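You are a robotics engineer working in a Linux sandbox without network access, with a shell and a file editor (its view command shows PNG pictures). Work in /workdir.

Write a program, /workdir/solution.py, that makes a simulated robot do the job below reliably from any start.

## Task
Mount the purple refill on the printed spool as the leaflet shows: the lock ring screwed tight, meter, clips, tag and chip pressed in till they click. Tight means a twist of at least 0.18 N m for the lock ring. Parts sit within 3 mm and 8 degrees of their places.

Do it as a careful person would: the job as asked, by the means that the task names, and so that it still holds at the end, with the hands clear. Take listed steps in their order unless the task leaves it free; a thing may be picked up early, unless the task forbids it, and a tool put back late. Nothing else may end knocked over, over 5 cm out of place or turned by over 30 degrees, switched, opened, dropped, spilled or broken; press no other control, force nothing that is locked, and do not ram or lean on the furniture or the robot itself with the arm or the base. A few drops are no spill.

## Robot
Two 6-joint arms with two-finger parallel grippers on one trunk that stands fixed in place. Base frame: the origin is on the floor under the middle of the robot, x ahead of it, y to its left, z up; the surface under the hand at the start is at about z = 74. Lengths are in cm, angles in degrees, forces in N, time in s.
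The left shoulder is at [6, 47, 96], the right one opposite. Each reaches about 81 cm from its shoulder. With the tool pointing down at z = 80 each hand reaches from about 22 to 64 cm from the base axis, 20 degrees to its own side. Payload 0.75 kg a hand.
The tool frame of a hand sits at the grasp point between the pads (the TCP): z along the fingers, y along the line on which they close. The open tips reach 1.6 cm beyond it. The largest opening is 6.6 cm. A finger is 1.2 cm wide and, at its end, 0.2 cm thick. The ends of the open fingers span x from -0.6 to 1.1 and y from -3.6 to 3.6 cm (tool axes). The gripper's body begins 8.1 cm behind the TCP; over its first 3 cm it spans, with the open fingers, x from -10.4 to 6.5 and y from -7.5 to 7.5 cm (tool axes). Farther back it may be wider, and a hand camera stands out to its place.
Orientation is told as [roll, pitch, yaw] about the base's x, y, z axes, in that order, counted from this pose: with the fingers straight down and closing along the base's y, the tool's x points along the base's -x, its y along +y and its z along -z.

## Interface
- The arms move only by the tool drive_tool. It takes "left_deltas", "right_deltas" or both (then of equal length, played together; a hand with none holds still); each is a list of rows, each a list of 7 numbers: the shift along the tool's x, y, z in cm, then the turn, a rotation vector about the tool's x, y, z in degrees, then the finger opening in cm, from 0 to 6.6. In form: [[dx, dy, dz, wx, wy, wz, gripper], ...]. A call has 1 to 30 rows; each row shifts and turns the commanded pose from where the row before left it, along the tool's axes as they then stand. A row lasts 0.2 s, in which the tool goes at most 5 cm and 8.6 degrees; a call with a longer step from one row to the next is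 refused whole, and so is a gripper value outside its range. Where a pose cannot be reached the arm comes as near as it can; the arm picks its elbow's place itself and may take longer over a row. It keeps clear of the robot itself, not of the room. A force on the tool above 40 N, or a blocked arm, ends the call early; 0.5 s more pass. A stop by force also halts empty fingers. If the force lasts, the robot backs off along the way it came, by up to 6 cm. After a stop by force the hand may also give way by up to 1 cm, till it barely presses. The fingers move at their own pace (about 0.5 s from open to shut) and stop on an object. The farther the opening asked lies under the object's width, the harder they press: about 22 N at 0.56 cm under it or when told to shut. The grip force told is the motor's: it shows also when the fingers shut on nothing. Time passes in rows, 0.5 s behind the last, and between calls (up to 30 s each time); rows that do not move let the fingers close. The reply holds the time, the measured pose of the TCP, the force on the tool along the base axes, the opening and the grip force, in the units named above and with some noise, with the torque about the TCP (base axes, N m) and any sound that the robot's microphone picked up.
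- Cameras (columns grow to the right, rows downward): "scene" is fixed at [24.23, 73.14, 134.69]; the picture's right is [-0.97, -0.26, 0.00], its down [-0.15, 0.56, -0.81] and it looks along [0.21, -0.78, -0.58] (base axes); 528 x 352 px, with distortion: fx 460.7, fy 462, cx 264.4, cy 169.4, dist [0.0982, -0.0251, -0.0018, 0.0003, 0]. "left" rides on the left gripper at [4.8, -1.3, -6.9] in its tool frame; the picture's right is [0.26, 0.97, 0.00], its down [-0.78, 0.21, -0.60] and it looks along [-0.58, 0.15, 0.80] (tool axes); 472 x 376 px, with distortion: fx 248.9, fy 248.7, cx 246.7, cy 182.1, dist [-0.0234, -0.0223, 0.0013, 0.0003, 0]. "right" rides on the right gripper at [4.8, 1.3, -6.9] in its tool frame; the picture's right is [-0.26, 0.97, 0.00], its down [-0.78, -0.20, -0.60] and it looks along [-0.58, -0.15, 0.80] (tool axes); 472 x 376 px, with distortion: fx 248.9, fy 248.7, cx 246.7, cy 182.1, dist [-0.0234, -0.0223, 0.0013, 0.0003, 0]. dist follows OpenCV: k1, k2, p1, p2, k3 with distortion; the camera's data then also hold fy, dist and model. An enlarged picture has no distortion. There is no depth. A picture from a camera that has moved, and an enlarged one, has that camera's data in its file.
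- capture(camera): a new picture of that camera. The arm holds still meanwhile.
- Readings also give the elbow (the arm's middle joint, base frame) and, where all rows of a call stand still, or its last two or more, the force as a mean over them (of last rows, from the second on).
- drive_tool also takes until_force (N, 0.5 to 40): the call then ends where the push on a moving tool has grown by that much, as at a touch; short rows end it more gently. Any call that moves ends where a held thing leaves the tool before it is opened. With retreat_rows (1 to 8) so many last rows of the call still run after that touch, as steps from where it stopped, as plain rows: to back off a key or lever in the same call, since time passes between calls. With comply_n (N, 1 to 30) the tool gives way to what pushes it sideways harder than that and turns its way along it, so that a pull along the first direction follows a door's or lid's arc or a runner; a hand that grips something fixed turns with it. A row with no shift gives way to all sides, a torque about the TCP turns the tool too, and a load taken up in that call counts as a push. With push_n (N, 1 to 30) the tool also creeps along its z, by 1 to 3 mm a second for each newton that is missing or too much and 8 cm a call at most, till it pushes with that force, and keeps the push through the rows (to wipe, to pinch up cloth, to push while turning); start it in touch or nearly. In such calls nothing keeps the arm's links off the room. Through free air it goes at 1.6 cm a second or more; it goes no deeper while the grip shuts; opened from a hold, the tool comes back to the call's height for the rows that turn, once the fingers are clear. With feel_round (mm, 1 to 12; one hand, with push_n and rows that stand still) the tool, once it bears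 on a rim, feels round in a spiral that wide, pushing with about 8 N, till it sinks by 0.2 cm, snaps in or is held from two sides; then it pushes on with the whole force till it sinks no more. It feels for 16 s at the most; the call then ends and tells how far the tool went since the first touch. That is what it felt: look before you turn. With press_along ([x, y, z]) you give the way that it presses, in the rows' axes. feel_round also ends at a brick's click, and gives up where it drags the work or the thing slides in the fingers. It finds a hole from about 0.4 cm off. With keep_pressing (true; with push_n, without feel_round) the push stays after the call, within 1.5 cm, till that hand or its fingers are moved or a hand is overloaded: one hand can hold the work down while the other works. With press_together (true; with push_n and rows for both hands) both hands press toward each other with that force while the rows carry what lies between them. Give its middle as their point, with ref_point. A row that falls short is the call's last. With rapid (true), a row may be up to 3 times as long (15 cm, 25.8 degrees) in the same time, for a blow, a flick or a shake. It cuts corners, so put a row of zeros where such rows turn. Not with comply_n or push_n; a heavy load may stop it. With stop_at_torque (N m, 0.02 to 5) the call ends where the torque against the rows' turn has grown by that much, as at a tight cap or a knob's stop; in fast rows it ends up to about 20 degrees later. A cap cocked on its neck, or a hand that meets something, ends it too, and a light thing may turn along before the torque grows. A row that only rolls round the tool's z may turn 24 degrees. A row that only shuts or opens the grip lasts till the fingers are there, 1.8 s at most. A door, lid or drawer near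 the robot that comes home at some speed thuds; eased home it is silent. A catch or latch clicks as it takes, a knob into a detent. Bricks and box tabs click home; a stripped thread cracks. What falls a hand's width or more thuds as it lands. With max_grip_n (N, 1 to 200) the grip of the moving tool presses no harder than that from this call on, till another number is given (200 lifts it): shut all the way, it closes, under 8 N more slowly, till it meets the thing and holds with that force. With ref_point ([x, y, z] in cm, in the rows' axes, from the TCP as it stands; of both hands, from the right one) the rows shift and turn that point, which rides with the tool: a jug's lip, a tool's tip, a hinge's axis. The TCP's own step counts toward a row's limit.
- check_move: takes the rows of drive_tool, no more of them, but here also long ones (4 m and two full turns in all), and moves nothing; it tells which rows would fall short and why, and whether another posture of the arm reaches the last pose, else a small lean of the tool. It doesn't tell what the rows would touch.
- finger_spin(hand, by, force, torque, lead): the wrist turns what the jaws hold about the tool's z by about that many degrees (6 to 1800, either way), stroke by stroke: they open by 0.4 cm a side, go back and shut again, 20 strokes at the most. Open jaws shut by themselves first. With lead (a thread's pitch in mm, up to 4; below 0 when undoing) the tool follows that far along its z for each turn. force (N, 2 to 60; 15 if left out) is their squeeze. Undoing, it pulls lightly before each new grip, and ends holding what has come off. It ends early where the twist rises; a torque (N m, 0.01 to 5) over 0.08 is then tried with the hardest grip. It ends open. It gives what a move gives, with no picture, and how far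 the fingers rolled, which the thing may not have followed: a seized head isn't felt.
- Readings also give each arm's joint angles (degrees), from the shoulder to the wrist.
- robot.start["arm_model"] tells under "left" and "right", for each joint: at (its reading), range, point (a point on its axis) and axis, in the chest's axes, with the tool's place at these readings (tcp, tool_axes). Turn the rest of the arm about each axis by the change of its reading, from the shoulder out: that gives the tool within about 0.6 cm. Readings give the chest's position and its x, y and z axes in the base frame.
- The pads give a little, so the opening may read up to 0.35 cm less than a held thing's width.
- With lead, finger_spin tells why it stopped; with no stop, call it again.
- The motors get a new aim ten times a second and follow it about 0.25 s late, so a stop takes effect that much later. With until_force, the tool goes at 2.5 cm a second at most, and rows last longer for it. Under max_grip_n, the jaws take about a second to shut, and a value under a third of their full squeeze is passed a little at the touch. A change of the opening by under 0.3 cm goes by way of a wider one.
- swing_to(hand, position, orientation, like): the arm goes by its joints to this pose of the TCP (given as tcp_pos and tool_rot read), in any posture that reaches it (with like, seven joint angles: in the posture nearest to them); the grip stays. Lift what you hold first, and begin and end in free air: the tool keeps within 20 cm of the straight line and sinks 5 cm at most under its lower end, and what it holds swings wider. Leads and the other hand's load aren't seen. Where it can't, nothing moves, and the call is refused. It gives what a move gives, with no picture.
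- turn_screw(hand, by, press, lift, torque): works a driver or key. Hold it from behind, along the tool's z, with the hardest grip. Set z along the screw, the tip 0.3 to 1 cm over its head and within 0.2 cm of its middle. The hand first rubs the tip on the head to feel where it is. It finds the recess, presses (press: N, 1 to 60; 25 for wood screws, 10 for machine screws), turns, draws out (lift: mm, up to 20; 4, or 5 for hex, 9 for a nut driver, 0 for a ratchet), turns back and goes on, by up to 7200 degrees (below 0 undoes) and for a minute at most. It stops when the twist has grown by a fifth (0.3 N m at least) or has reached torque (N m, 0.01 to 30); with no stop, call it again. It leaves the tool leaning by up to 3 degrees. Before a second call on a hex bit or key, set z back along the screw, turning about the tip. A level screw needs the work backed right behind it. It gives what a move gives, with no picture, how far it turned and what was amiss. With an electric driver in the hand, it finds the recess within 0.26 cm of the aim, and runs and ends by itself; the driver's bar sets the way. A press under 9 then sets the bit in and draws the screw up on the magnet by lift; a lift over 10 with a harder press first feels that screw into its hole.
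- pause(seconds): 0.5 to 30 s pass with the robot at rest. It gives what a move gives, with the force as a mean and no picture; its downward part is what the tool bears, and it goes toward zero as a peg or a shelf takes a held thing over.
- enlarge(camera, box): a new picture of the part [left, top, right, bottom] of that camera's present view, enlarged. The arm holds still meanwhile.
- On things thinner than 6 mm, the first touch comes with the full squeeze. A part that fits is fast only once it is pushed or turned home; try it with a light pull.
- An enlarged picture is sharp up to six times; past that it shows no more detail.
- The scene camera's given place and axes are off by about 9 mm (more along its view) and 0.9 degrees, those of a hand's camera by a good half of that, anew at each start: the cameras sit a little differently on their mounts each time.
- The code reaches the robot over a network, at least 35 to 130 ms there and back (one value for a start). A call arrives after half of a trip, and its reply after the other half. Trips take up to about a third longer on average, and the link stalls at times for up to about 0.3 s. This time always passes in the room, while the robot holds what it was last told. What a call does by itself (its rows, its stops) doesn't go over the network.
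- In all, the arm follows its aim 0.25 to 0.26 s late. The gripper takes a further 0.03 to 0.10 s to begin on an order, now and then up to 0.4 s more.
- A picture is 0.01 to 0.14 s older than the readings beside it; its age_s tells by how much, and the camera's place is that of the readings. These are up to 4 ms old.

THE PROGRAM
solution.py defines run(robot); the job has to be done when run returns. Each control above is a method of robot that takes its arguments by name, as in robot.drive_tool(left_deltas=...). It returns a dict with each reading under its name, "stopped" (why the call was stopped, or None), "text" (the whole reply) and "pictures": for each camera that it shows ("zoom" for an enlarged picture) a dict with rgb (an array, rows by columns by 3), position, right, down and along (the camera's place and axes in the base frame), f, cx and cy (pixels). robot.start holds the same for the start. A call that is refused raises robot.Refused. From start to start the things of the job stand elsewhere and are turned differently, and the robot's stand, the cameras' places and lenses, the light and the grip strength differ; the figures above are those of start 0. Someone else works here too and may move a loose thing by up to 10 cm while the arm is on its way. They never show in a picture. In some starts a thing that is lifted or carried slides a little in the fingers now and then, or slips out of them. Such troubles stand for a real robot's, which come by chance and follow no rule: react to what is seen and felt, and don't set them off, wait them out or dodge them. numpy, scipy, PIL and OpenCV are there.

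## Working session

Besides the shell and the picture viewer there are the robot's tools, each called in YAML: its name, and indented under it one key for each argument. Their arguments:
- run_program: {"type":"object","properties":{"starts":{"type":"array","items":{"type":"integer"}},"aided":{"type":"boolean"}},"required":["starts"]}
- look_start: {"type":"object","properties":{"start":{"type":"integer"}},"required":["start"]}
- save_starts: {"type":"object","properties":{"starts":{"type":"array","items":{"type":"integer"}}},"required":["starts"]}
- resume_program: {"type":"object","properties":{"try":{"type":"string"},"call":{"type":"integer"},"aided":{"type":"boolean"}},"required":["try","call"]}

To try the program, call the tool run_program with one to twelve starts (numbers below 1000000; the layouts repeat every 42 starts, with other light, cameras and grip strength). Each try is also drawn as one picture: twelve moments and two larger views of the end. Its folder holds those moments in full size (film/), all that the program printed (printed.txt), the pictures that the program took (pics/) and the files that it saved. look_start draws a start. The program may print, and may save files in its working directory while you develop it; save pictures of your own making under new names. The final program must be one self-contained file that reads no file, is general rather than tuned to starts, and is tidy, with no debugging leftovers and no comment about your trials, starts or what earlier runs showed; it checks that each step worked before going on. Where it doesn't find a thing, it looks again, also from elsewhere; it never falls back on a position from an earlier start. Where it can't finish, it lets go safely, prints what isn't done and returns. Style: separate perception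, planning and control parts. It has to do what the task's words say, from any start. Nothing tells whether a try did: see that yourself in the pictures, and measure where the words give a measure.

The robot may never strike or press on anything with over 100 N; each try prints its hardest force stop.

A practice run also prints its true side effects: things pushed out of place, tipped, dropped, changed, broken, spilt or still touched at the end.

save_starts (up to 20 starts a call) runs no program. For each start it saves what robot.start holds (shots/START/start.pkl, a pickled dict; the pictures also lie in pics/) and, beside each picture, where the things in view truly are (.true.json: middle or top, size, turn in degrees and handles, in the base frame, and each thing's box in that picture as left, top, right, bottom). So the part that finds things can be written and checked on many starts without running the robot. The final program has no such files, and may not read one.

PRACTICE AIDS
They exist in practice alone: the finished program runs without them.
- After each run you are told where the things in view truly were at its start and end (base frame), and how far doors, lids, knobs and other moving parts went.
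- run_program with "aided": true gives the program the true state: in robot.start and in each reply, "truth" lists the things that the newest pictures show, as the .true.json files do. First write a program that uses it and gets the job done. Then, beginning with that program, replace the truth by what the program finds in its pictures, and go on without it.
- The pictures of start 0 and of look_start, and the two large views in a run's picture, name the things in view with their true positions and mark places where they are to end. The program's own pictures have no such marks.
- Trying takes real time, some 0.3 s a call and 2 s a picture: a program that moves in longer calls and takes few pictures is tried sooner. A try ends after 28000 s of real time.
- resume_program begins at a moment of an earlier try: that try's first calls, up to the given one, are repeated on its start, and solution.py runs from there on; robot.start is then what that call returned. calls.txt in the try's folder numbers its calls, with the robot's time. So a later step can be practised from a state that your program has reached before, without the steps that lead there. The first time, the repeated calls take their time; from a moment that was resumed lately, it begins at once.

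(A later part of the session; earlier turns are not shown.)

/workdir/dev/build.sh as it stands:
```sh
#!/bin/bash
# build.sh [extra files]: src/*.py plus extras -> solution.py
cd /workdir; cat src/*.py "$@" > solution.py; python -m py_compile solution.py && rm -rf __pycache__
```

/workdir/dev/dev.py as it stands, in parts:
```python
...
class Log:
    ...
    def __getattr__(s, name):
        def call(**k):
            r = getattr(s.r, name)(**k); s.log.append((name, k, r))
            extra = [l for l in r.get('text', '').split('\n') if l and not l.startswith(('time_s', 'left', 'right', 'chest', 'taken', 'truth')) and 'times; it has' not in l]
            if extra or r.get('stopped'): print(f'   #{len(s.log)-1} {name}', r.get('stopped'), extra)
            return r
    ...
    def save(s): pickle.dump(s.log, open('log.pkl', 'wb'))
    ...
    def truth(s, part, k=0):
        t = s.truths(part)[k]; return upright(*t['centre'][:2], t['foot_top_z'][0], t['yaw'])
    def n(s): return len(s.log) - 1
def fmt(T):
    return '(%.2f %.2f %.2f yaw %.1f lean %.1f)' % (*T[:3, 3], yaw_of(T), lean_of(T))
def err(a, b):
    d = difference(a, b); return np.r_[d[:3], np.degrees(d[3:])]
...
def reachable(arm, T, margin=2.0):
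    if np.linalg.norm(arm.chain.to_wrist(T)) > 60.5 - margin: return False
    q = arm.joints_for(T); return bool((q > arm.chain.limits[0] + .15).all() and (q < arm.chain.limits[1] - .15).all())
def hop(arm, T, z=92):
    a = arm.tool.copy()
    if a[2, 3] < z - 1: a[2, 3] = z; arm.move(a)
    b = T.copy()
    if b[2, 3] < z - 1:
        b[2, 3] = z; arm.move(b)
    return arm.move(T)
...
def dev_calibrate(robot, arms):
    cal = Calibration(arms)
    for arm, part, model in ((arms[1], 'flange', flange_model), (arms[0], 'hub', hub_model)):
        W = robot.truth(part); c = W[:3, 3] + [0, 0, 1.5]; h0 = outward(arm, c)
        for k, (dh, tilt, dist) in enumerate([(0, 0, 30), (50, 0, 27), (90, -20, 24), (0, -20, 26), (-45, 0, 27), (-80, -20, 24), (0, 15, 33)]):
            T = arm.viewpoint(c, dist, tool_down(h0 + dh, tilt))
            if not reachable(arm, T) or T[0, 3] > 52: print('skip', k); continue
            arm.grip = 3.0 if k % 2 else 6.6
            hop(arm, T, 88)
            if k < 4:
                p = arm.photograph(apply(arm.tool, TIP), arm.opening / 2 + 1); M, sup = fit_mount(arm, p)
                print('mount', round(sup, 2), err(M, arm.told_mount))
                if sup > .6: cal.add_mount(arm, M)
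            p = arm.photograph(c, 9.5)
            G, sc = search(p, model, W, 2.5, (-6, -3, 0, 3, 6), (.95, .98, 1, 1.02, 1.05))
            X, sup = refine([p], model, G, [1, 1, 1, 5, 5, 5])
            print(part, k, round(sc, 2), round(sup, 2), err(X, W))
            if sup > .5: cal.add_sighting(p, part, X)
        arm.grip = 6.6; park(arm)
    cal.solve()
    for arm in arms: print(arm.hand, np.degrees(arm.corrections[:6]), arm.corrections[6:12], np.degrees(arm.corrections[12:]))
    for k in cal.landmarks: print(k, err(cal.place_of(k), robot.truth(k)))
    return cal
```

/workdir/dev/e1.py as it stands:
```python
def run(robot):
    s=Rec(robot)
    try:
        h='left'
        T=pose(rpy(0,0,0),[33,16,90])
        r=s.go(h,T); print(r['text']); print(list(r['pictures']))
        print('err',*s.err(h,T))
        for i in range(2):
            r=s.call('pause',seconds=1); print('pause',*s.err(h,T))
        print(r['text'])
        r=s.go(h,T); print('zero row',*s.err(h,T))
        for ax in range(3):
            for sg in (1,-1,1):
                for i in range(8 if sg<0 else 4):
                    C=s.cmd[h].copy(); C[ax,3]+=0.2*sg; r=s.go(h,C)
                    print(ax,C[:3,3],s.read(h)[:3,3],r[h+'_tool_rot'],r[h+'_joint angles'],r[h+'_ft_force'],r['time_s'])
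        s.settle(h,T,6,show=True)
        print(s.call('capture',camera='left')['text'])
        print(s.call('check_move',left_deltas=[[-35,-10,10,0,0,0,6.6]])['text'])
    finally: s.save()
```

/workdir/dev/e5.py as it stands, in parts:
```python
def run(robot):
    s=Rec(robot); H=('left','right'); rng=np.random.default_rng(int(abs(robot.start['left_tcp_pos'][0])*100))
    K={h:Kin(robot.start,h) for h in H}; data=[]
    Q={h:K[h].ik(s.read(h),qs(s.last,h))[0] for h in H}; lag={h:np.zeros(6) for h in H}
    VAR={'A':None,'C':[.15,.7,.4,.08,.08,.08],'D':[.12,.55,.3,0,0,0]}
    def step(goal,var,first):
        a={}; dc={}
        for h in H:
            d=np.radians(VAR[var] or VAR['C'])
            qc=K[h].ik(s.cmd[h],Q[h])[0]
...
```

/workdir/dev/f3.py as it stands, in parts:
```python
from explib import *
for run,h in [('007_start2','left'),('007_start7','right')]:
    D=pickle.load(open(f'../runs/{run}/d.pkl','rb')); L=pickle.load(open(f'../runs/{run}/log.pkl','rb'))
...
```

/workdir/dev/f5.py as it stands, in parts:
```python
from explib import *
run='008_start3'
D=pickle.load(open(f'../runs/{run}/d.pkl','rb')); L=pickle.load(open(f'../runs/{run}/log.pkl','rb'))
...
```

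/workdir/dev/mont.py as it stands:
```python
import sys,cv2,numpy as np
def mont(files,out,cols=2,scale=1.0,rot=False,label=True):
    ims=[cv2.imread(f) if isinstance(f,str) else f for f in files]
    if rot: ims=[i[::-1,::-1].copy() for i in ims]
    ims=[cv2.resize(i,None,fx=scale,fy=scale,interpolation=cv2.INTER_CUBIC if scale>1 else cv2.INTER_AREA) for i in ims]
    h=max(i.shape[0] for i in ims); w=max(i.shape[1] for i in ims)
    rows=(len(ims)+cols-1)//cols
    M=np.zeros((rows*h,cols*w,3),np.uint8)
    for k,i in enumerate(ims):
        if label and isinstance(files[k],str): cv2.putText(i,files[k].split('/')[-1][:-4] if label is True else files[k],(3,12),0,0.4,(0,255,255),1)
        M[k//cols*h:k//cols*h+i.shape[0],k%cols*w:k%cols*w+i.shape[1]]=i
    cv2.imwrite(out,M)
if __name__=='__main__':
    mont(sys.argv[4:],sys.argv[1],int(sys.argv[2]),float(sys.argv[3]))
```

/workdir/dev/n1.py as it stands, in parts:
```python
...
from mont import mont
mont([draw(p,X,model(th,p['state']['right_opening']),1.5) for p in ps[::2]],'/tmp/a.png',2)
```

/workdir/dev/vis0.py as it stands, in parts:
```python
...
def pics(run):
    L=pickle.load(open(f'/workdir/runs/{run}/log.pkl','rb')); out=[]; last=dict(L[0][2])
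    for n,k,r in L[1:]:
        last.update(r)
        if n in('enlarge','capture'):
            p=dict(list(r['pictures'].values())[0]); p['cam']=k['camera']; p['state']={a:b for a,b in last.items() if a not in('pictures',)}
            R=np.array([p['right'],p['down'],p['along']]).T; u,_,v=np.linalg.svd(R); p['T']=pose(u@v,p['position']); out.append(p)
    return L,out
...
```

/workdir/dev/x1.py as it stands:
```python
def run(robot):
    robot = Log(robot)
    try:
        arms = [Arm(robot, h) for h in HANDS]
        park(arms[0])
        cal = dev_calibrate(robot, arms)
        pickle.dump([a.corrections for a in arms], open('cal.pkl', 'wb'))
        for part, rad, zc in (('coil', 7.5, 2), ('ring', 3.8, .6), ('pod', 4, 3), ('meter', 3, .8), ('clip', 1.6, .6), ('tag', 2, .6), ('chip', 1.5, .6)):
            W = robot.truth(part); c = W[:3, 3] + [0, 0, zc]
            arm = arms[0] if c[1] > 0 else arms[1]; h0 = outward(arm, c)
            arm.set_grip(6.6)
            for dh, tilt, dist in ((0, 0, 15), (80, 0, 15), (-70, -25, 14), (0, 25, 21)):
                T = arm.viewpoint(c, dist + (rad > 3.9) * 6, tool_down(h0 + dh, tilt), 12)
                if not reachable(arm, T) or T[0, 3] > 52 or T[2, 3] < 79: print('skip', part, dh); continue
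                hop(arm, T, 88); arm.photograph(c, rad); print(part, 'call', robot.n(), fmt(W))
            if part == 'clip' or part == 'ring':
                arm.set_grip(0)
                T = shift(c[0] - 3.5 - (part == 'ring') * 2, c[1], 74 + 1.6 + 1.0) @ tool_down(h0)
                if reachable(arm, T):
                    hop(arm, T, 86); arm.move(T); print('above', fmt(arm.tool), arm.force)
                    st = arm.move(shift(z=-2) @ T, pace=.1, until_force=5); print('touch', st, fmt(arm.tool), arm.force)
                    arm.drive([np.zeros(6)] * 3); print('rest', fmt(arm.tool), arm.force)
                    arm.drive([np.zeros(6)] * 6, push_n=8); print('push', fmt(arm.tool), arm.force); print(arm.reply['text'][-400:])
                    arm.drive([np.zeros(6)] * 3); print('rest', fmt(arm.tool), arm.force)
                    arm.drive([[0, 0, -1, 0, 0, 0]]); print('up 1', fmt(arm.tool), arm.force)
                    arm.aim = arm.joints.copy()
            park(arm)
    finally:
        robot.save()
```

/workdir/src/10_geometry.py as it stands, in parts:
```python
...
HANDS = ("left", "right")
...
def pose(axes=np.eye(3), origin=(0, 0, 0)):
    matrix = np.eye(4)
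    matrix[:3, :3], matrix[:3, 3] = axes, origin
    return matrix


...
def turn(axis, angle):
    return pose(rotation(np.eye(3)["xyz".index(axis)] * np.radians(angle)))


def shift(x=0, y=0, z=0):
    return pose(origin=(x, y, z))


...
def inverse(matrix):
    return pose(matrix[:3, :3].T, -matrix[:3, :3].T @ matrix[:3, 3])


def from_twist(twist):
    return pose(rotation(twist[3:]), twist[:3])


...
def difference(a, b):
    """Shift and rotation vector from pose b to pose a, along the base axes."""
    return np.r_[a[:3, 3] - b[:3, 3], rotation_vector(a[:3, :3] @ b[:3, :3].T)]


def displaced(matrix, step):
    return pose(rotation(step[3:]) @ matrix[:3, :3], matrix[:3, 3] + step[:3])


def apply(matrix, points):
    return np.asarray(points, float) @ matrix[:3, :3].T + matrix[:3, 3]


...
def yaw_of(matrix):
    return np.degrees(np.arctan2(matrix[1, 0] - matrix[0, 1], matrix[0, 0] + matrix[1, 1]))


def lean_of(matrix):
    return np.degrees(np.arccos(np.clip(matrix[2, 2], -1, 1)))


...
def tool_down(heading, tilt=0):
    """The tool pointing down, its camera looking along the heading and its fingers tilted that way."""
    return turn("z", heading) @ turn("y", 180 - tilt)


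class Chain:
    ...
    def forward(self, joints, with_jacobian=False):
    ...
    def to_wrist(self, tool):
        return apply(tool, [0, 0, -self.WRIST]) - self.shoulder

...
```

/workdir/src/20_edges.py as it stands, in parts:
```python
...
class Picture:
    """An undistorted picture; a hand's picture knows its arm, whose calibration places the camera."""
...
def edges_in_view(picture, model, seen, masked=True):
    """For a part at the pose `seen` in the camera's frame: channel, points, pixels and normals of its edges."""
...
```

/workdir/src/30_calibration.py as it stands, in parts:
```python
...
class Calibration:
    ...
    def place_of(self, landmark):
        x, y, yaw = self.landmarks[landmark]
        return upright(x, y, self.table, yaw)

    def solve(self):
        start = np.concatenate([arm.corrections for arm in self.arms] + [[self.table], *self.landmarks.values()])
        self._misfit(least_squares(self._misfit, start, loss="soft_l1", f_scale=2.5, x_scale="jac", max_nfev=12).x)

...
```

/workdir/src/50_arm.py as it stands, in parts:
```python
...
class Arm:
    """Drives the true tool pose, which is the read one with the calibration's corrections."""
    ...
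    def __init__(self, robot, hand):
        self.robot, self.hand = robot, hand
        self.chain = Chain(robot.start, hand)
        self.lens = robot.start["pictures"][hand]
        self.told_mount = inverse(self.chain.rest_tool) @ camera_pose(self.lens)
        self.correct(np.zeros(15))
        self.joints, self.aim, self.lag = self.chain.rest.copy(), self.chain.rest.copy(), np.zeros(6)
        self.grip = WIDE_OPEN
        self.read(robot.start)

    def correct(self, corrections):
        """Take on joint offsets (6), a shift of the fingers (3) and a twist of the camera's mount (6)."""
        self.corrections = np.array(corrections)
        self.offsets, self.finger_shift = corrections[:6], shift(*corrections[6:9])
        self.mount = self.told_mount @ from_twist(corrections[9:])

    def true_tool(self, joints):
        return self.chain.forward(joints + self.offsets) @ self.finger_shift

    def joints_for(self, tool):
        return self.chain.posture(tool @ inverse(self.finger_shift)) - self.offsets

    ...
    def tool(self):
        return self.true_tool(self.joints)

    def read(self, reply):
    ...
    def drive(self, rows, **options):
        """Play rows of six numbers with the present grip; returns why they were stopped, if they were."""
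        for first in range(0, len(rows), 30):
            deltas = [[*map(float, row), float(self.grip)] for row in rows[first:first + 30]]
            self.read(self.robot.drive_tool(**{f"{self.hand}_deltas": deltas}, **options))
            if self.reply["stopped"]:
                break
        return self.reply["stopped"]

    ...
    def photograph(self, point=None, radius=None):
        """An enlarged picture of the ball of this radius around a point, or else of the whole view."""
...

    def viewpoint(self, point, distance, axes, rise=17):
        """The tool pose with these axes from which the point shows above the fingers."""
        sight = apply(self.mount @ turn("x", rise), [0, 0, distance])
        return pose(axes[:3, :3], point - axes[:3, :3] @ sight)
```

```bash
cd /workdir; grep -h "out of reach" runs/009_start14/printed.txt | cut -c1-400 | head -3; cat > dev/lib.py <<'E'
import glob,sys
exec(''.join(open(f).read() for f in sorted(glob.glob('/workdir/src/*.py')))+open('/workdir/dev/dev.py').read())
from mont import mont
def load(run): return pickle.load(open(f'/workdir/runs/{run}/log.pkl','rb'))
class Fake:
    def __init__(s,start): s.start=start
def replay(run,cal=True):
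    """yields (index, name, args, reply, arms, picture or None)"""
    L=load(run); rb=Fake(L[0][2]); arms={h:Arm(rb,h) for h in HANDS}
    if cal:
        for a,c in zip(arms.values(),pickle.load(open(f'/workdir/runs/{run}/cal.pkl','rb'))): a.correct(c)
    for i,(n,k,r) in enumerate(L):
        p=None
        if 'left_tcp_pos' in r:
            for a in arms.values(): a.read(r)
        if n=='enlarge': p=Picture(r['pictures']['zoom'],arms.get(k['camera']))
        yield i,n,k,r,arms,p
def overlay(p,model,X,sc=1.5,masked=True):
    im=cv2.resize(p.rgb.astype(np.uint8)[...,::-1].copy(),None,fx=sc,fy=sc,interpolation=cv2.INTER_CUBIC)
    if model:
      for j,(c,_,px,_) in enumerate(edges_in_view(p,model,inverse(p.camera)@X,masked)):
        for u in px: cv2.circle(im,tuple(int(v) for v in ((u+.5)*sc-.5)*16),14,[(0,0,255),(0,255,255),(255,255,0),(255,0,255)][j%4],-1,cv2.LINE_AA,4)
    return im
E
cd dev; cat > k1.py <<'E'
from lib import *
D={h:[] for h in HANDS}
for run in ('009_start6','009_start14','007_start2','008_start3','008_start7'):
    cmd={}; dead=set()
    for i,n,k,r,arms,p in replay(run,False):
        for h,a in arms.items():
            if i==0: cmd[h]=pose(tool_down(0)[:3,:3],a.tool[:3,3]); first=True
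            if n=='drive_tool' and h+'_deltas' in k and h not in dead:
                if r['stopped'] or 'push_n' in k or 'out of reach' in r['text']: dead.add(h); continue
                for row in k[h+'_deltas']: cmd[h]=cmd[h]@from_twist(np.r_[row[:3],np.radians(row[3:6])])
                T,J=a.chain.forward(a.joints,True); tau=J.T@np.r_[a.force/100,a.torque]
                D[h].append((run,difference(T,cmd[h]),J,tau))
for h in HANDS:
  for run in ('009_start6','007_start2','008_start3','008_start7'):
    d=[x for x in D[h] if x[0]==run]
    def res(v):
        return np.array([(np.linalg.solve(J,e-np.r_[v[6:9],0,0,0])*v[:6]+v[9:15]-t)/[.2,.2,.2,.05,.05,.03] for _,e,J,t in d]).ravel()
    s=least_squares(res,np.r_[43,265,227,10,37,10,np.zeros(9)]); print(h,run,len(d),s.x,'rms',s.fun.reshape(-1,6).std(0)*[.2,.2,.2,.05,.05,.03],'tau sd',np.std([x[3] for x in d],0))
E
python k1.py
```

```text
right hand out of reach, approached as far as the arm can: row 1 (row 1: the arm would meet the robot's body; short by 0.0 cm and 0.0 degrees)
left 009_start6 31 [ -0.06  -1.01  10.41   0.33 -10.71   0.02   2.68  -1.09   1.08   0.02   0.12  -1.16   0.02  -0.45  -0.01] rms [0.18 0.55 0.68 0.09 0.36 0.03] tau sd [0.18 0.55 0.84 0.09 0.48 0.03]
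left 007_start2 71 [  4.8   20.4   86.8    1.43 -24.37  -0.62  -8.04  -0.56   1.59   0.69  -3.97  21.05   0.01   1.39  -0.09] rms [0.2  0.28 0.52 0.09 0.37 0.03] tau sd [0.2  0.34 0.7  0.09 0.4  0.03]
left 008_start3 96 [ 4.91 24.51 54.73 -0.69  9.22 -0.38 -0.29  0.02  0.9  -0.   -0.79  0.5  -0.01  0.08 -0.  ] rms [0.24 0.41 0.6  0.09 0.46 0.02] tau sd [0.24 0.48 0.73 0.09 0.46 0.02]
left 008_start7 96 [ 4.33 24.67  0.58  3.4  12.85 -0.02 -1.62  0.33  1.24  0.03 -1.98 -0.09 -0.02 -0.23  0.  ] rms [0.23 0.36 0.56 0.09 0.35 0.02] tau sd [0.23 0.43 0.56 0.09 0.37 0.02]
right 009_start6 18 [  3.63   2.63  11.4   -1.79 -12.6   -0.85   1.08   1.52   1.28   0.05   0.27  -0.94   0.01  -0.46  -0.01] rms [0.22 0.55 0.69 0.08 0.4  0.02] tau sd [0.22 0.56 0.82 0.08 0.49 0.02]
right 007_start2 71 [17.21 14.18 74.1   7.58  8.76  1.49  1.39  0.33  0.03 -0.21  0.73 -7.02  0.01  0.36 -0.02] rms [0.27 0.53 0.71 0.1  0.58 0.02] tau sd [0.27 0.55 0.8  0.11 0.58 0.02]
right 008_start3 96 [ 4.03 26.69 44.95  6.42 24.28  0.73 -0.44 -0.06  0.32  0.   -0.81  0.98 -0.01 -0.4   0.01] rms [0.21 0.35 0.47 0.08 0.28 0.02] tau sd [0.21 0.43 0.54 0.08 0.31 0.02]
right 008_start7 96 [ 7.96 26.15 59.38 11.46 16.7  -0.68 -0.85  0.17  1.05  0.13 -1.27  1.87 -0.02 -0.   -0.01] rms [0.25 0.38 0.53 0.1  0.38 0.02] tau sd [0.25 0.43 0.63 0.1  0.39 0.02]
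```

```bash
cd /workdir/dev; cat > k1.py <<'E'
from lib import *
D={h:[] for h in HANDS}
for run in ('009_start6','009_start14','007_start2','008_start3','008_start7'):
    cmd={}; dead=set()
    for i,n,k,r,arms,p in replay(run,False):
        for h,a in arms.items():
            if i==0: cmd[h]=pose(tool_down(0)[:3,:3],a.tool[:3,3]); first=True
            if n=='drive_tool' and h+'_deltas' in k and h not in dead:
                if r['stopped'] or 'push_n' in k or 'out of reach' in r['text']: dead.add(h); continue
                for row in k[h+'_deltas']: cmd[h]=cmd[h]@from_twist(np.r_[row[:3],np.radians(row[3:6])])
                T,J=a.chain.forward(a.joints,True)
                D[h].append((run,difference(T,cmd[h]),J,a.force,a.torque))
pickle.dump(D,open('/tmp/k1.pkl','wb'))
for h in HANDS:
  for run in ('009_start6','008_start3'):
    d=[x for x in D[h] if x[0]==run]
    dq=np.degrees([np.linalg.solve(J,e) for _,e,J,f,t in d]); tau=np.array([J[:3].T@f/100 for _,e,J,f,t in d]); tt=np.array([J[3:].T@t for _,e,J,f,t in d])
    print(h,run,'mean e',np.mean([x[1] for x in d],0)*[1,1,1,57,57,57],'dq sd',dq.std(0))
    print(np.corrcoef(dq.T,tau.T)[:6,6:])
    if h=='left' and run=='009_start6':
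        for a,b,c in zip(dq,tau,tt): print(a,b[:3],c[3:])
E
python k1.py
```

```text
left 009_start6 mean e [-0.24  0.11 -0.05  0.62  0.83 -0.17] dq sd [0.3  0.77 0.44 0.63 0.46 0.79]
[[-0.06 -0.26 -0.13 -0.16  0.05 -0.03]
 [ 0.18  0.71  0.15  0.3  -0.17  0.02]
 [-0.05  0.35  0.64  0.2   0.53 -0.27]
 [-0.02 -0.22 -0.14 -0.09 -0.07  0.02]
 [-0.02 -0.35 -0.37 -0.28 -0.22  0.2 ]
 [ 0.    0.19  0.23  0.11  0.24 -0.19]]
[-0.25  0.05 -0.43  0.17  1.36 -0.19] [ 0.01 -0.19 -1.03] [-0.05  0.1  -0.03]
[ 0.14  0.45 -0.04  0.41  0.6   0.36] [0.37 0.64 1.33] [ 0.05 -0.08 -0.03]
[ 0.13  0.36 -0.45  0.18  1.38  0.01] [-0.09  0.61  1.19] [-0.02  0.13  0.01]
[-0.17  1.19 -0.6   0.28  1.1  -0.35] [ 0.3   0.   -1.18] [0.04 0.1  0.  ]
[ 0.22  0.59 -1.06 -0.15  0.84  0.21] [-0.01 -0.11 -0.93] [-0.06 -0.12 -0.03]
[ 0.06  0.4  -0.88 -0.14  0.95 -0.06] [ 0.1   0.12 -0.72] [-0.02 -0.13 -0.01]
[ 0.25 -0.17  0.25  0.28  1.32  0.01] [-0.27 -0.19  0.8 ] [ 0.02  0.11 -0.02]
[ 0.26  1.61 -0.24  0.29  0.83 -0.01] [0.02 1.12 0.67] [-0.   -0.08 -0.02]
[ 0.07  0.09 -0.32  0.29  1.29 -0.21] [-0.06  0.34  1.41] [ 0.05 -0.11 -0.01]
[-0.09 -0.21  0.33  0.46  0.4  -0.07] [-0.36  0.2   0.97] [ 0.02 -0.12  0.01]
[-0.01  1.36  0.42  0.3   0.7  -0.34] [0.04 0.98 0.5 ] [-0.02 -0.12 -0.02]
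[ 0.26 -0.09 -0.31  0.48  1.4  -0.76] [ 0.05 -0.07 -0.87] [-0.01  0.09 -0.01]
[ 0.12  0.64 -0.08  0.6   1.13 -0.82] [0.05 0.63 0.59] [-0.05 -0.06 -0.04]
[-0.73  0.17  0.46  0.18  0.38 -0.97] [-0.09  0.43  0.38] [-0.07 -0.09 -0.03]
[-0.76  0.1   0.28  0.19  0.73 -1.01] [0.09 0.5  0.15] [-0.04 -0.14  0.04]
[ 0.4  -0.62  0.19  0.28  1.43  0.32] [-0.16  0.12  1.  ] [0.04 0.11 0.01]
[ 0.65 -0.89 -0.55 -0.1   1.92  0.47] [-0.06 -0.64 -0.51] [-0.03  0.07  0.01]
[ 0.27  0.7   0.24  0.02  1.23 -0.04] [0.47 0.97 0.76] [ 0.03 -0.09  0.04]
[-0.09 -0.28  0.12  0.07  0.95 -0.37] [0.24 0.34 1.19] [-0.   -0.09 -0.03]
[ 0.19 -0.71 -0.4   0.19  1.25 -0.27] [ 0.01 -0.47 -0.44] [ 0.    0.06 -0.01]
[ 0.07  1.89 -0.75  0.12  1.1  -0.33] [-0.23  0.99  0.48] [ 0.03 -0.11 -0.01]
[-0.09 -0.46  0.21  0.26  0.79 -0.17] [-0.08  0.24  0.89] [ 0.07 -0.08  0.01]
[-0.16 -0.75  0.11  0.44  0.7  -0.97] [ 0.21 -0.73 -0.37] [0.09 0.07 0.01]
[-0.18  1.2   0.07  0.08  0.62 -0.61] [-0.06  1.02  0.47] [-0.03 -0.12 -0.  ]
[ 0.27 -0.08 -1.1   0.73  2.53 -1.18] [-0.01 -0.31 -1.18] [-0.05  0.11 -0.04]
[-0.13 -1.29 -0.37  2.78  1.75 -3.17] [ 0.13 -0.83 -0.95] [-0.05  0.07 -0.06]
[-0.17 -1.02 -0.34  2.3   1.45 -2.73] [-0.16 -0.35 -0.22] [ 0.04 -0.1   0.04]
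[-0.25  0.17 -0.06  1.    1.69 -1.21] [-0.03  1.45  1.47] [-0.02 -0.09 -0.02]
[-0.12 -0.54  0.5  -0.22  0.53 -0.4 ] [-0.05  0.47  1.29] [-0.08 -0.03 -0.06]
[ 0.46 -0.62 -0.32 -0.13  1.11 -0.05] [-0.25 -0.81 -0.86] [0.04 0.07 0.05]
[ 0.32  0.45 -0.71  0.    1.37  0.27] [ 0.21 -0.27 -0.6 ] [-0.04  0.06 -0.01]
left 008_start3 mean e [-0.1   0.02  0.23  0.26  0.57 -0.04] dq sd [0.21 0.63 0.43 0.15 0.31 0.23]
[[ 0.05  0.    0.01  0.05  0.01  0.07]
 [ 0.06  0.56 -0.15  0.06 -0.48  0.13]
 [ 0.01  0.25  0.61  0.    0.63 -0.35]
 [-0.11 -0.16 -0.03 -0.1   0.05  0.05]
 [ 0.07 -0.12 -0.06  0.08 -0.02 -0.11]
 [ 0.15  0.09 -0.02  0.15 -0.08 -0.03]]
right 009_start6 mean e [-0.07  0.    0.26 -0.61  0.65  0.33] dq sd [0.21 0.9  0.6  0.41 0.48 0.43]
[[ 0.41 -0.14  0.2   0.3   0.19  0.04]
 [-0.16  0.64  0.06 -0.24 -0.24 -0.23]
 [ 0.39  0.11  0.33  0.37  0.27  0.2 ]
 [ 0.04 -0.01 -0.28 -0.04 -0.29 -0.25]
 [-0.2  -0.37 -0.38 -0.12 -0.22 -0.16]
 [-0.17  0.16  0.44 -0.14  0.44  0.35]]
right 008_start3 mean e [-0.08  0.1   0.28 -0.12  0.47  0.26] dq sd [0.2  0.53 0.3  0.15 0.25 0.3 ]
[[ 0.1  -0.01 -0.02  0.1  -0.01  0.05]
 [ 0.11  0.63  0.08  0.12 -0.33  0.1 ]
 [ 0.11  0.39  0.55  0.11  0.48 -0.32]
 [ 0.13 -0.07 -0.02  0.14  0.02 -0.12]
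 [ 0.05 -0.23  0.06  0.05  0.23 -0.04]
 [-0.03 -0.   -0.06 -0.03 -0.07  0.15]]
```

```bash
cd /workdir/dev; cat > k2.py <<'E'
from lib import *
for run in ('009_start6','009_start14'):
    prev=None
    for i,n,k,r,arms,p in replay(run,False):
        if n!='drive_tool': continue
        h='left' if 'left_deltas' in k else 'right'; a=arms[h]
        if len(k[h+'_deltas'])==1 and k[h+'_deltas'][0][2]==-1:
            T,J=a.chain.forward(a.joints,True)
            for kk in ([43,265,227,10,37,10],):
                C=J[:3]@np.diag(1/np.array(kk))@J[:3].T/100
                d=np.array([0,0,1])-(T[:3,3]-prev[1][:3,3])
                print(run,h,'dF',prev[0]-a.force,'pred',np.linalg.solve(C,d),'C z',C[2]*10,'r',np.hypot(*a.chain.to_wrist(T)[:2]), 'mean',r.get(h+'_mean force'))
        prev=(a.force,a.tool)
E
python k2.py
```

```text
009_start6 left dF [-2.7  4.9  9.4] pred [-2.07  3.67 17.23] C z [ 0.32 -0.57  0.73] r 38.990086105280085 mean None
009_start6 left dF [-4.8  4.6 11.7] pred [-2.17  2.95  9.88] C z [ 0.48 -0.62  1.26] r 51.19901471472903 mean None
009_start14 right dF [-0.7 -3.1  3.1] pred [-1.02 -2.54 11.08] C z [0.27 0.68 1.07] r 47.47602305087394 mean None
009_start14 left dF [-4.8  3.1 11.1] pred [-3.    2.43 15.19] C z [ 0.53 -0.43  0.79] r 40.383848891965464 mean None
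```

```bash
cd /workdir/dev; python - <<'E'
from lib import *
for run in ('009_start6','009_start14'):
    P={i:p for i,n,k,r,a,p in replay(run) if p}
    ks=[i for i in P if i>=(28 if run[-1]=='6' else 28)]; print(ks)
    if run[-1]=='6':
        mont([overlay(P[i],None,None,1) for i in ks if i<90],'/tmp/a.png',4,.85)
        mont([overlay(P[i],None,None,1) for i in ks if i>=90],'/tmp/b.png',4,.85)
E
grep call ../runs/009_start6/printed.txt | head -8;grep call ../runs/009_start14/printed.txt | head -8
```

```text
[29, 35, 39, 43, 47, 62, 64, 66, 68, 74, 78, 82, 86, 92, 96, 100, 104, 120, 124, 128, 132, 138, 142, 146, 150]
[29, 35, 39, 43, 47, 62, 64, 66, 68, 74, 78, 82, 86, 92, 96, 100, 104, 120, 124, 128, 132, 138, 142, 146, 150]
coil call 21 (48.70 30.40 74.00 yaw 139.0 lean 0.0)
coil call 24 (48.70 30.40 74.00 yaw 139.0 lean 0.0)
coil call 26 (48.70 30.40 74.00 yaw 139.0 lean 0.0)
coil call 29 (48.70 30.40 74.00 yaw 139.0 lean 0.0)
ring call 35 (30.40 12.60 74.00 yaw -99.0 lean 0.0)
ring call 39 (30.40 12.60 74.00 yaw -99.0 lean 0.0)
ring call 43 (30.40 12.60 74.00 yaw -99.0 lean 0.0)
ring call 47 (30.40 12.60 74.00 yaw -99.0 lean 0.0)
coil call 23 (50.90 17.30 74.00 yaw 81.0 lean 0.0)
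coil call 25 (50.90 17.30 74.00 yaw 81.0 lean 0.0)
coil call 27 (50.90 17.30 74.00 yaw 81.0 lean 0.0)
coil call 29 (50.90 17.30 74.00 yaw 81.0 lean 0.0)
ring call 35 (28.80 -2.70 74.00 yaw -94.0 lean 0.0)
ring call 39 (28.80 -2.70 74.00 yaw -94.0 lean 0.0)
ring call 43 (28.80 -2.70 74.00 yaw -94.0 lean 0.0)
ring call 47 (28.80 -2.70 74.00 yaw -94.0 lean 0.0)
```

View /tmp/a.png

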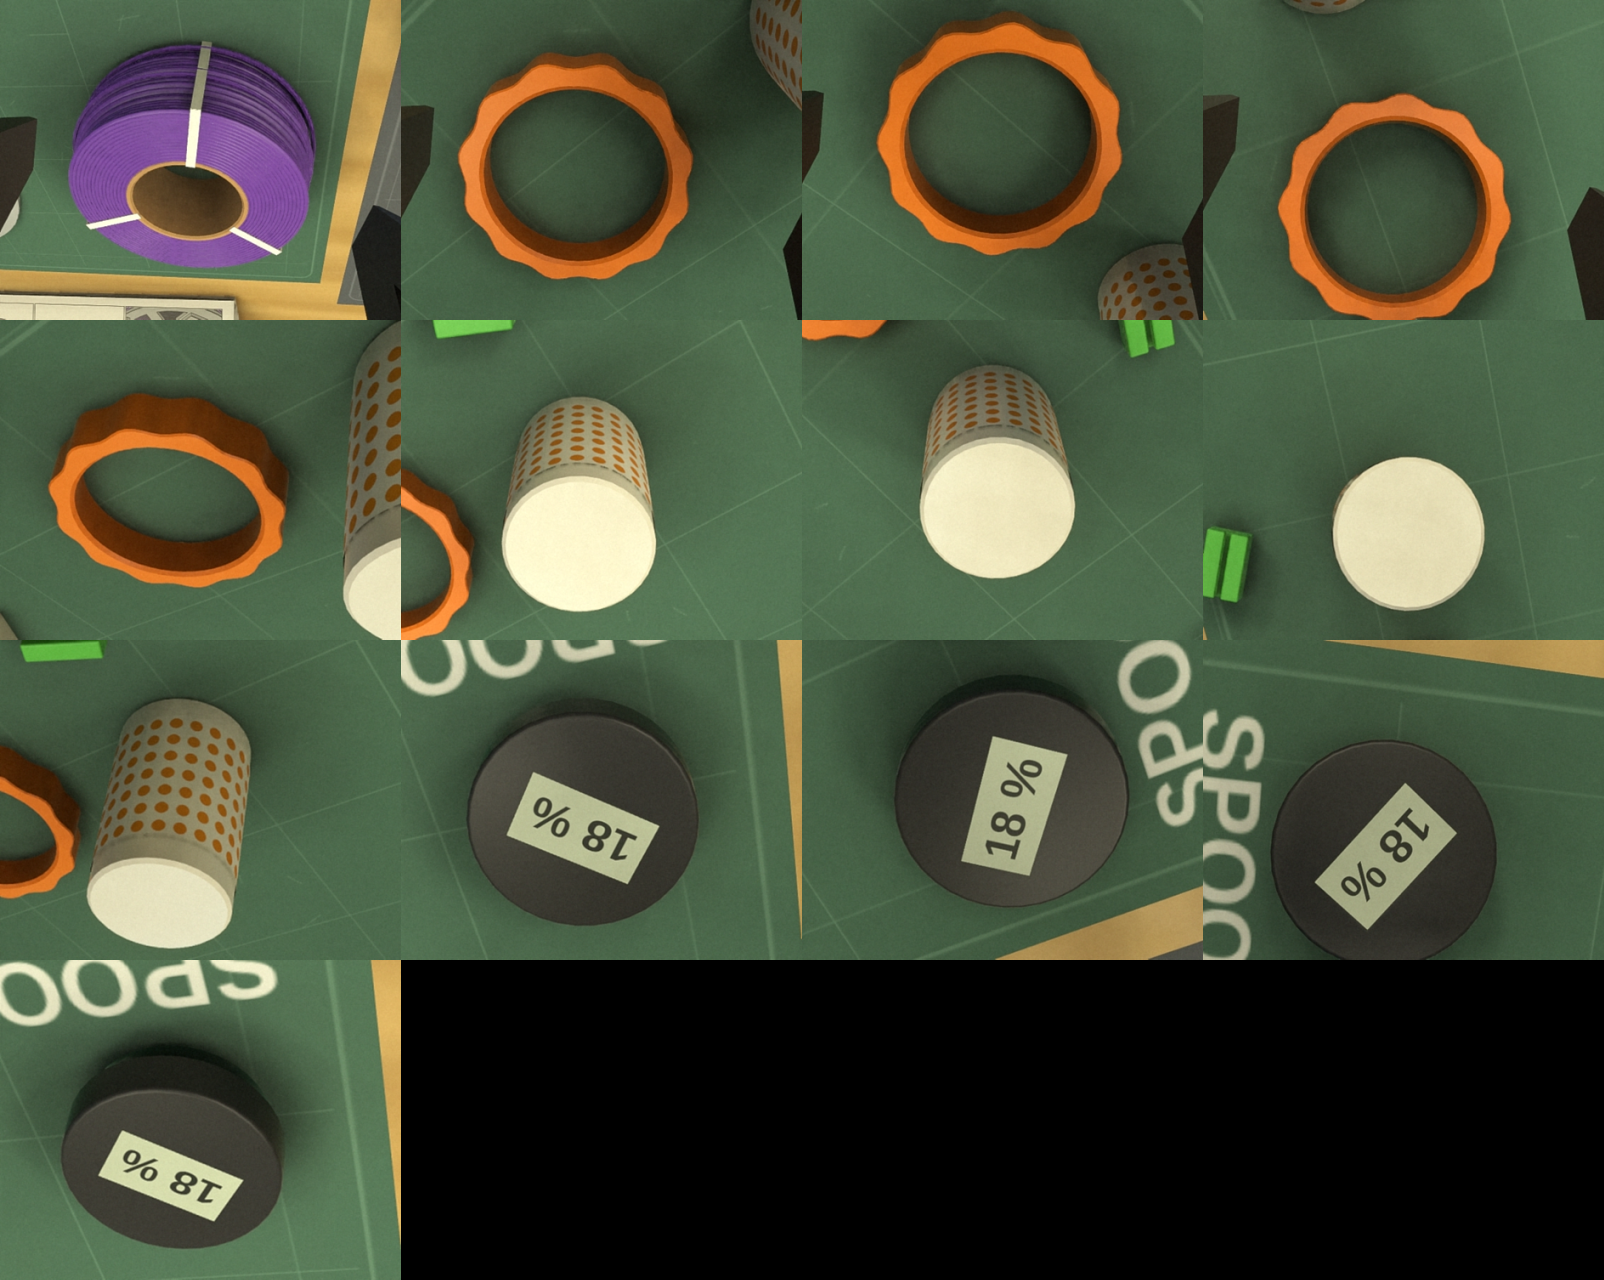

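View /tmp/b.png

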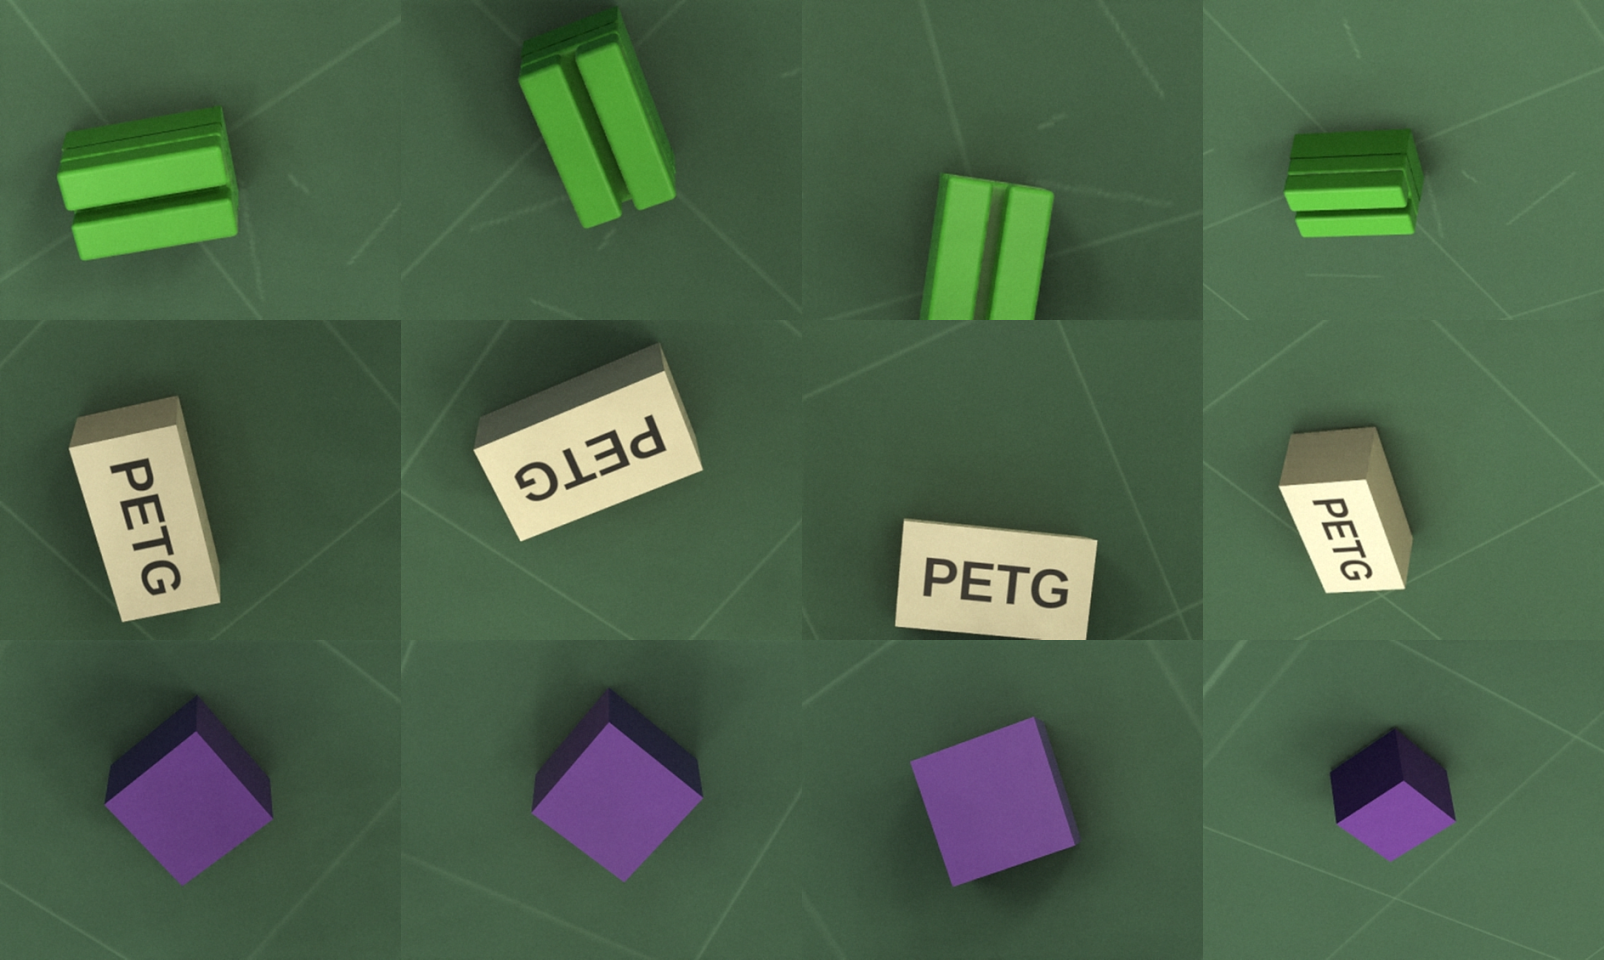

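```bash
cd /workdir; python - <<'E'
s=open('src/50_arm.py').read()
i=s.index('    def viewpoint')
s=s[:i]+'''    def sight(self, rise=17):
        """The camera's frame on the hand, turned so that its z axis passes above the fingers."""
        return self.mount @ turn("x", rise)

    def viewpoint(self, point, distance, axes):
        """The tool pose with these axes that has the point in sight at this distance."""
        return pose(axes[:3, :3], point - axes[:3, :3] @ apply(self.sight(), [0, 0, distance]))

    def aimed(self, tool, point):
        """The tool pose turned on the spot, as little as needed, to have the point in sight."""
        for _ in range(6):
            sight = tool @ self.sight()
            way = point - sight[:3, 3]
            tool = displaced(tool, np.r_[0, 0, 0, np.cross(sight[:3, 2], way / np.linalg.norm(way))])
        return tool
'''
open('src/50_arm.py','w').write(s)
s=open('dev/dev.py').read()
a=s.index("        for k, (dh, tilt, dist)"); b=s.index("            arm.grip = 3.0")
s=s[:a]+'''        for k, (r, az, z, dh) in enumerate([(38, 0, 104, 0), (50, -14, 92, 50), (52, 0, 90, 110), (50, 14, 92, -50), (38, 20, 90, -30), (28, 0, 92, 0), (38, -20, 90, 30)]):
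            pos = arm.chain.shoulder[:2] + r * np.array([np.cos(np.radians(h0 + az)), np.sin(np.radians(h0 + az))])
            T = arm.aimed(shift(*pos, z) @ tool_down(h0 + dh), c)
            if not reachable(arm, T) or T[0, 3] > 54: print('skip', k, T[:3, 3], np.degrees(arm.joints_for(T))); continue
'''+s[b:]
s=s.replace("""'(%.2f %.2f %.2f yaw %.1f lean %.1f)' % (*T[:3, 3], yaw_of(T), lean_of(T))""","""'(%.2f %.2f %.2f yaw %.1f lean %.1f)' % (*T[:3, 3], yaw_of(U), lean_of(U))""").replace("def fmt(T):\n","def fmt(T):\n    U = T if T[2, 2] > 0 else T @ turn('y', 180)\n")
s=s.replace("if extra or r.get('stopped'): print(f'   #{len(s.log)-1} {name}', r.get('stopped'), extra)","extra += [l for l in r.get('text', '').split('\\n') if 'out of reach' in l]\n            if extra: print(f'   #{len(s.log)-1} {name}', extra)")
s=s.replace("    for k in cal.landmarks:","    print('resid', np.array([err(a.true_tool(q) @ a.mount @ X, cal.place_of(l)) for a, q, l, X in cal.sightings]).std(0).round(3).tolist(), cal.table)\n    for k in cal.landmarks:")
open('dev/dev.py','w').write(s)
s=open('dev/x1.py').read()
s=s.replace(", tool_down(h0 + dh, tilt), 12)",", tool_down(h0 + dh, tilt))").replace("; print(arm.reply['text'][-400:])","").replace("print('touch', st,","print('touch', bool(st),").replace("""                    arm.drive([np.zeros(6)] * 3); print('rest', fmt(arm.tool), arm.force)
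""","").replace("c[0] - 3.5 - (part == 'ring') * 2, c[1]","c[0] + 3.5 + (part == 'ring') * 2, c[1]").replace("hop(arm, T, 88); arm.photograph(c, rad); print(part, 'call', robot.n(), fmt(W))","hop(arm, T, 88); arm.photograph(c, rad); shots.append((part, robot.n(), robot.truth(part) if part != 'clip' else W))").replace("    try:\n","    shots = []\n    try:\n").replace("        robot.save()","        robot.save(); pickle.dump(shots, open('shots.pkl', 'wb'))")
open('dev/x1.py','w').write(s)
E
dev/build.sh dev/dev.py dev/x1.py
```

```text
(no output)
```

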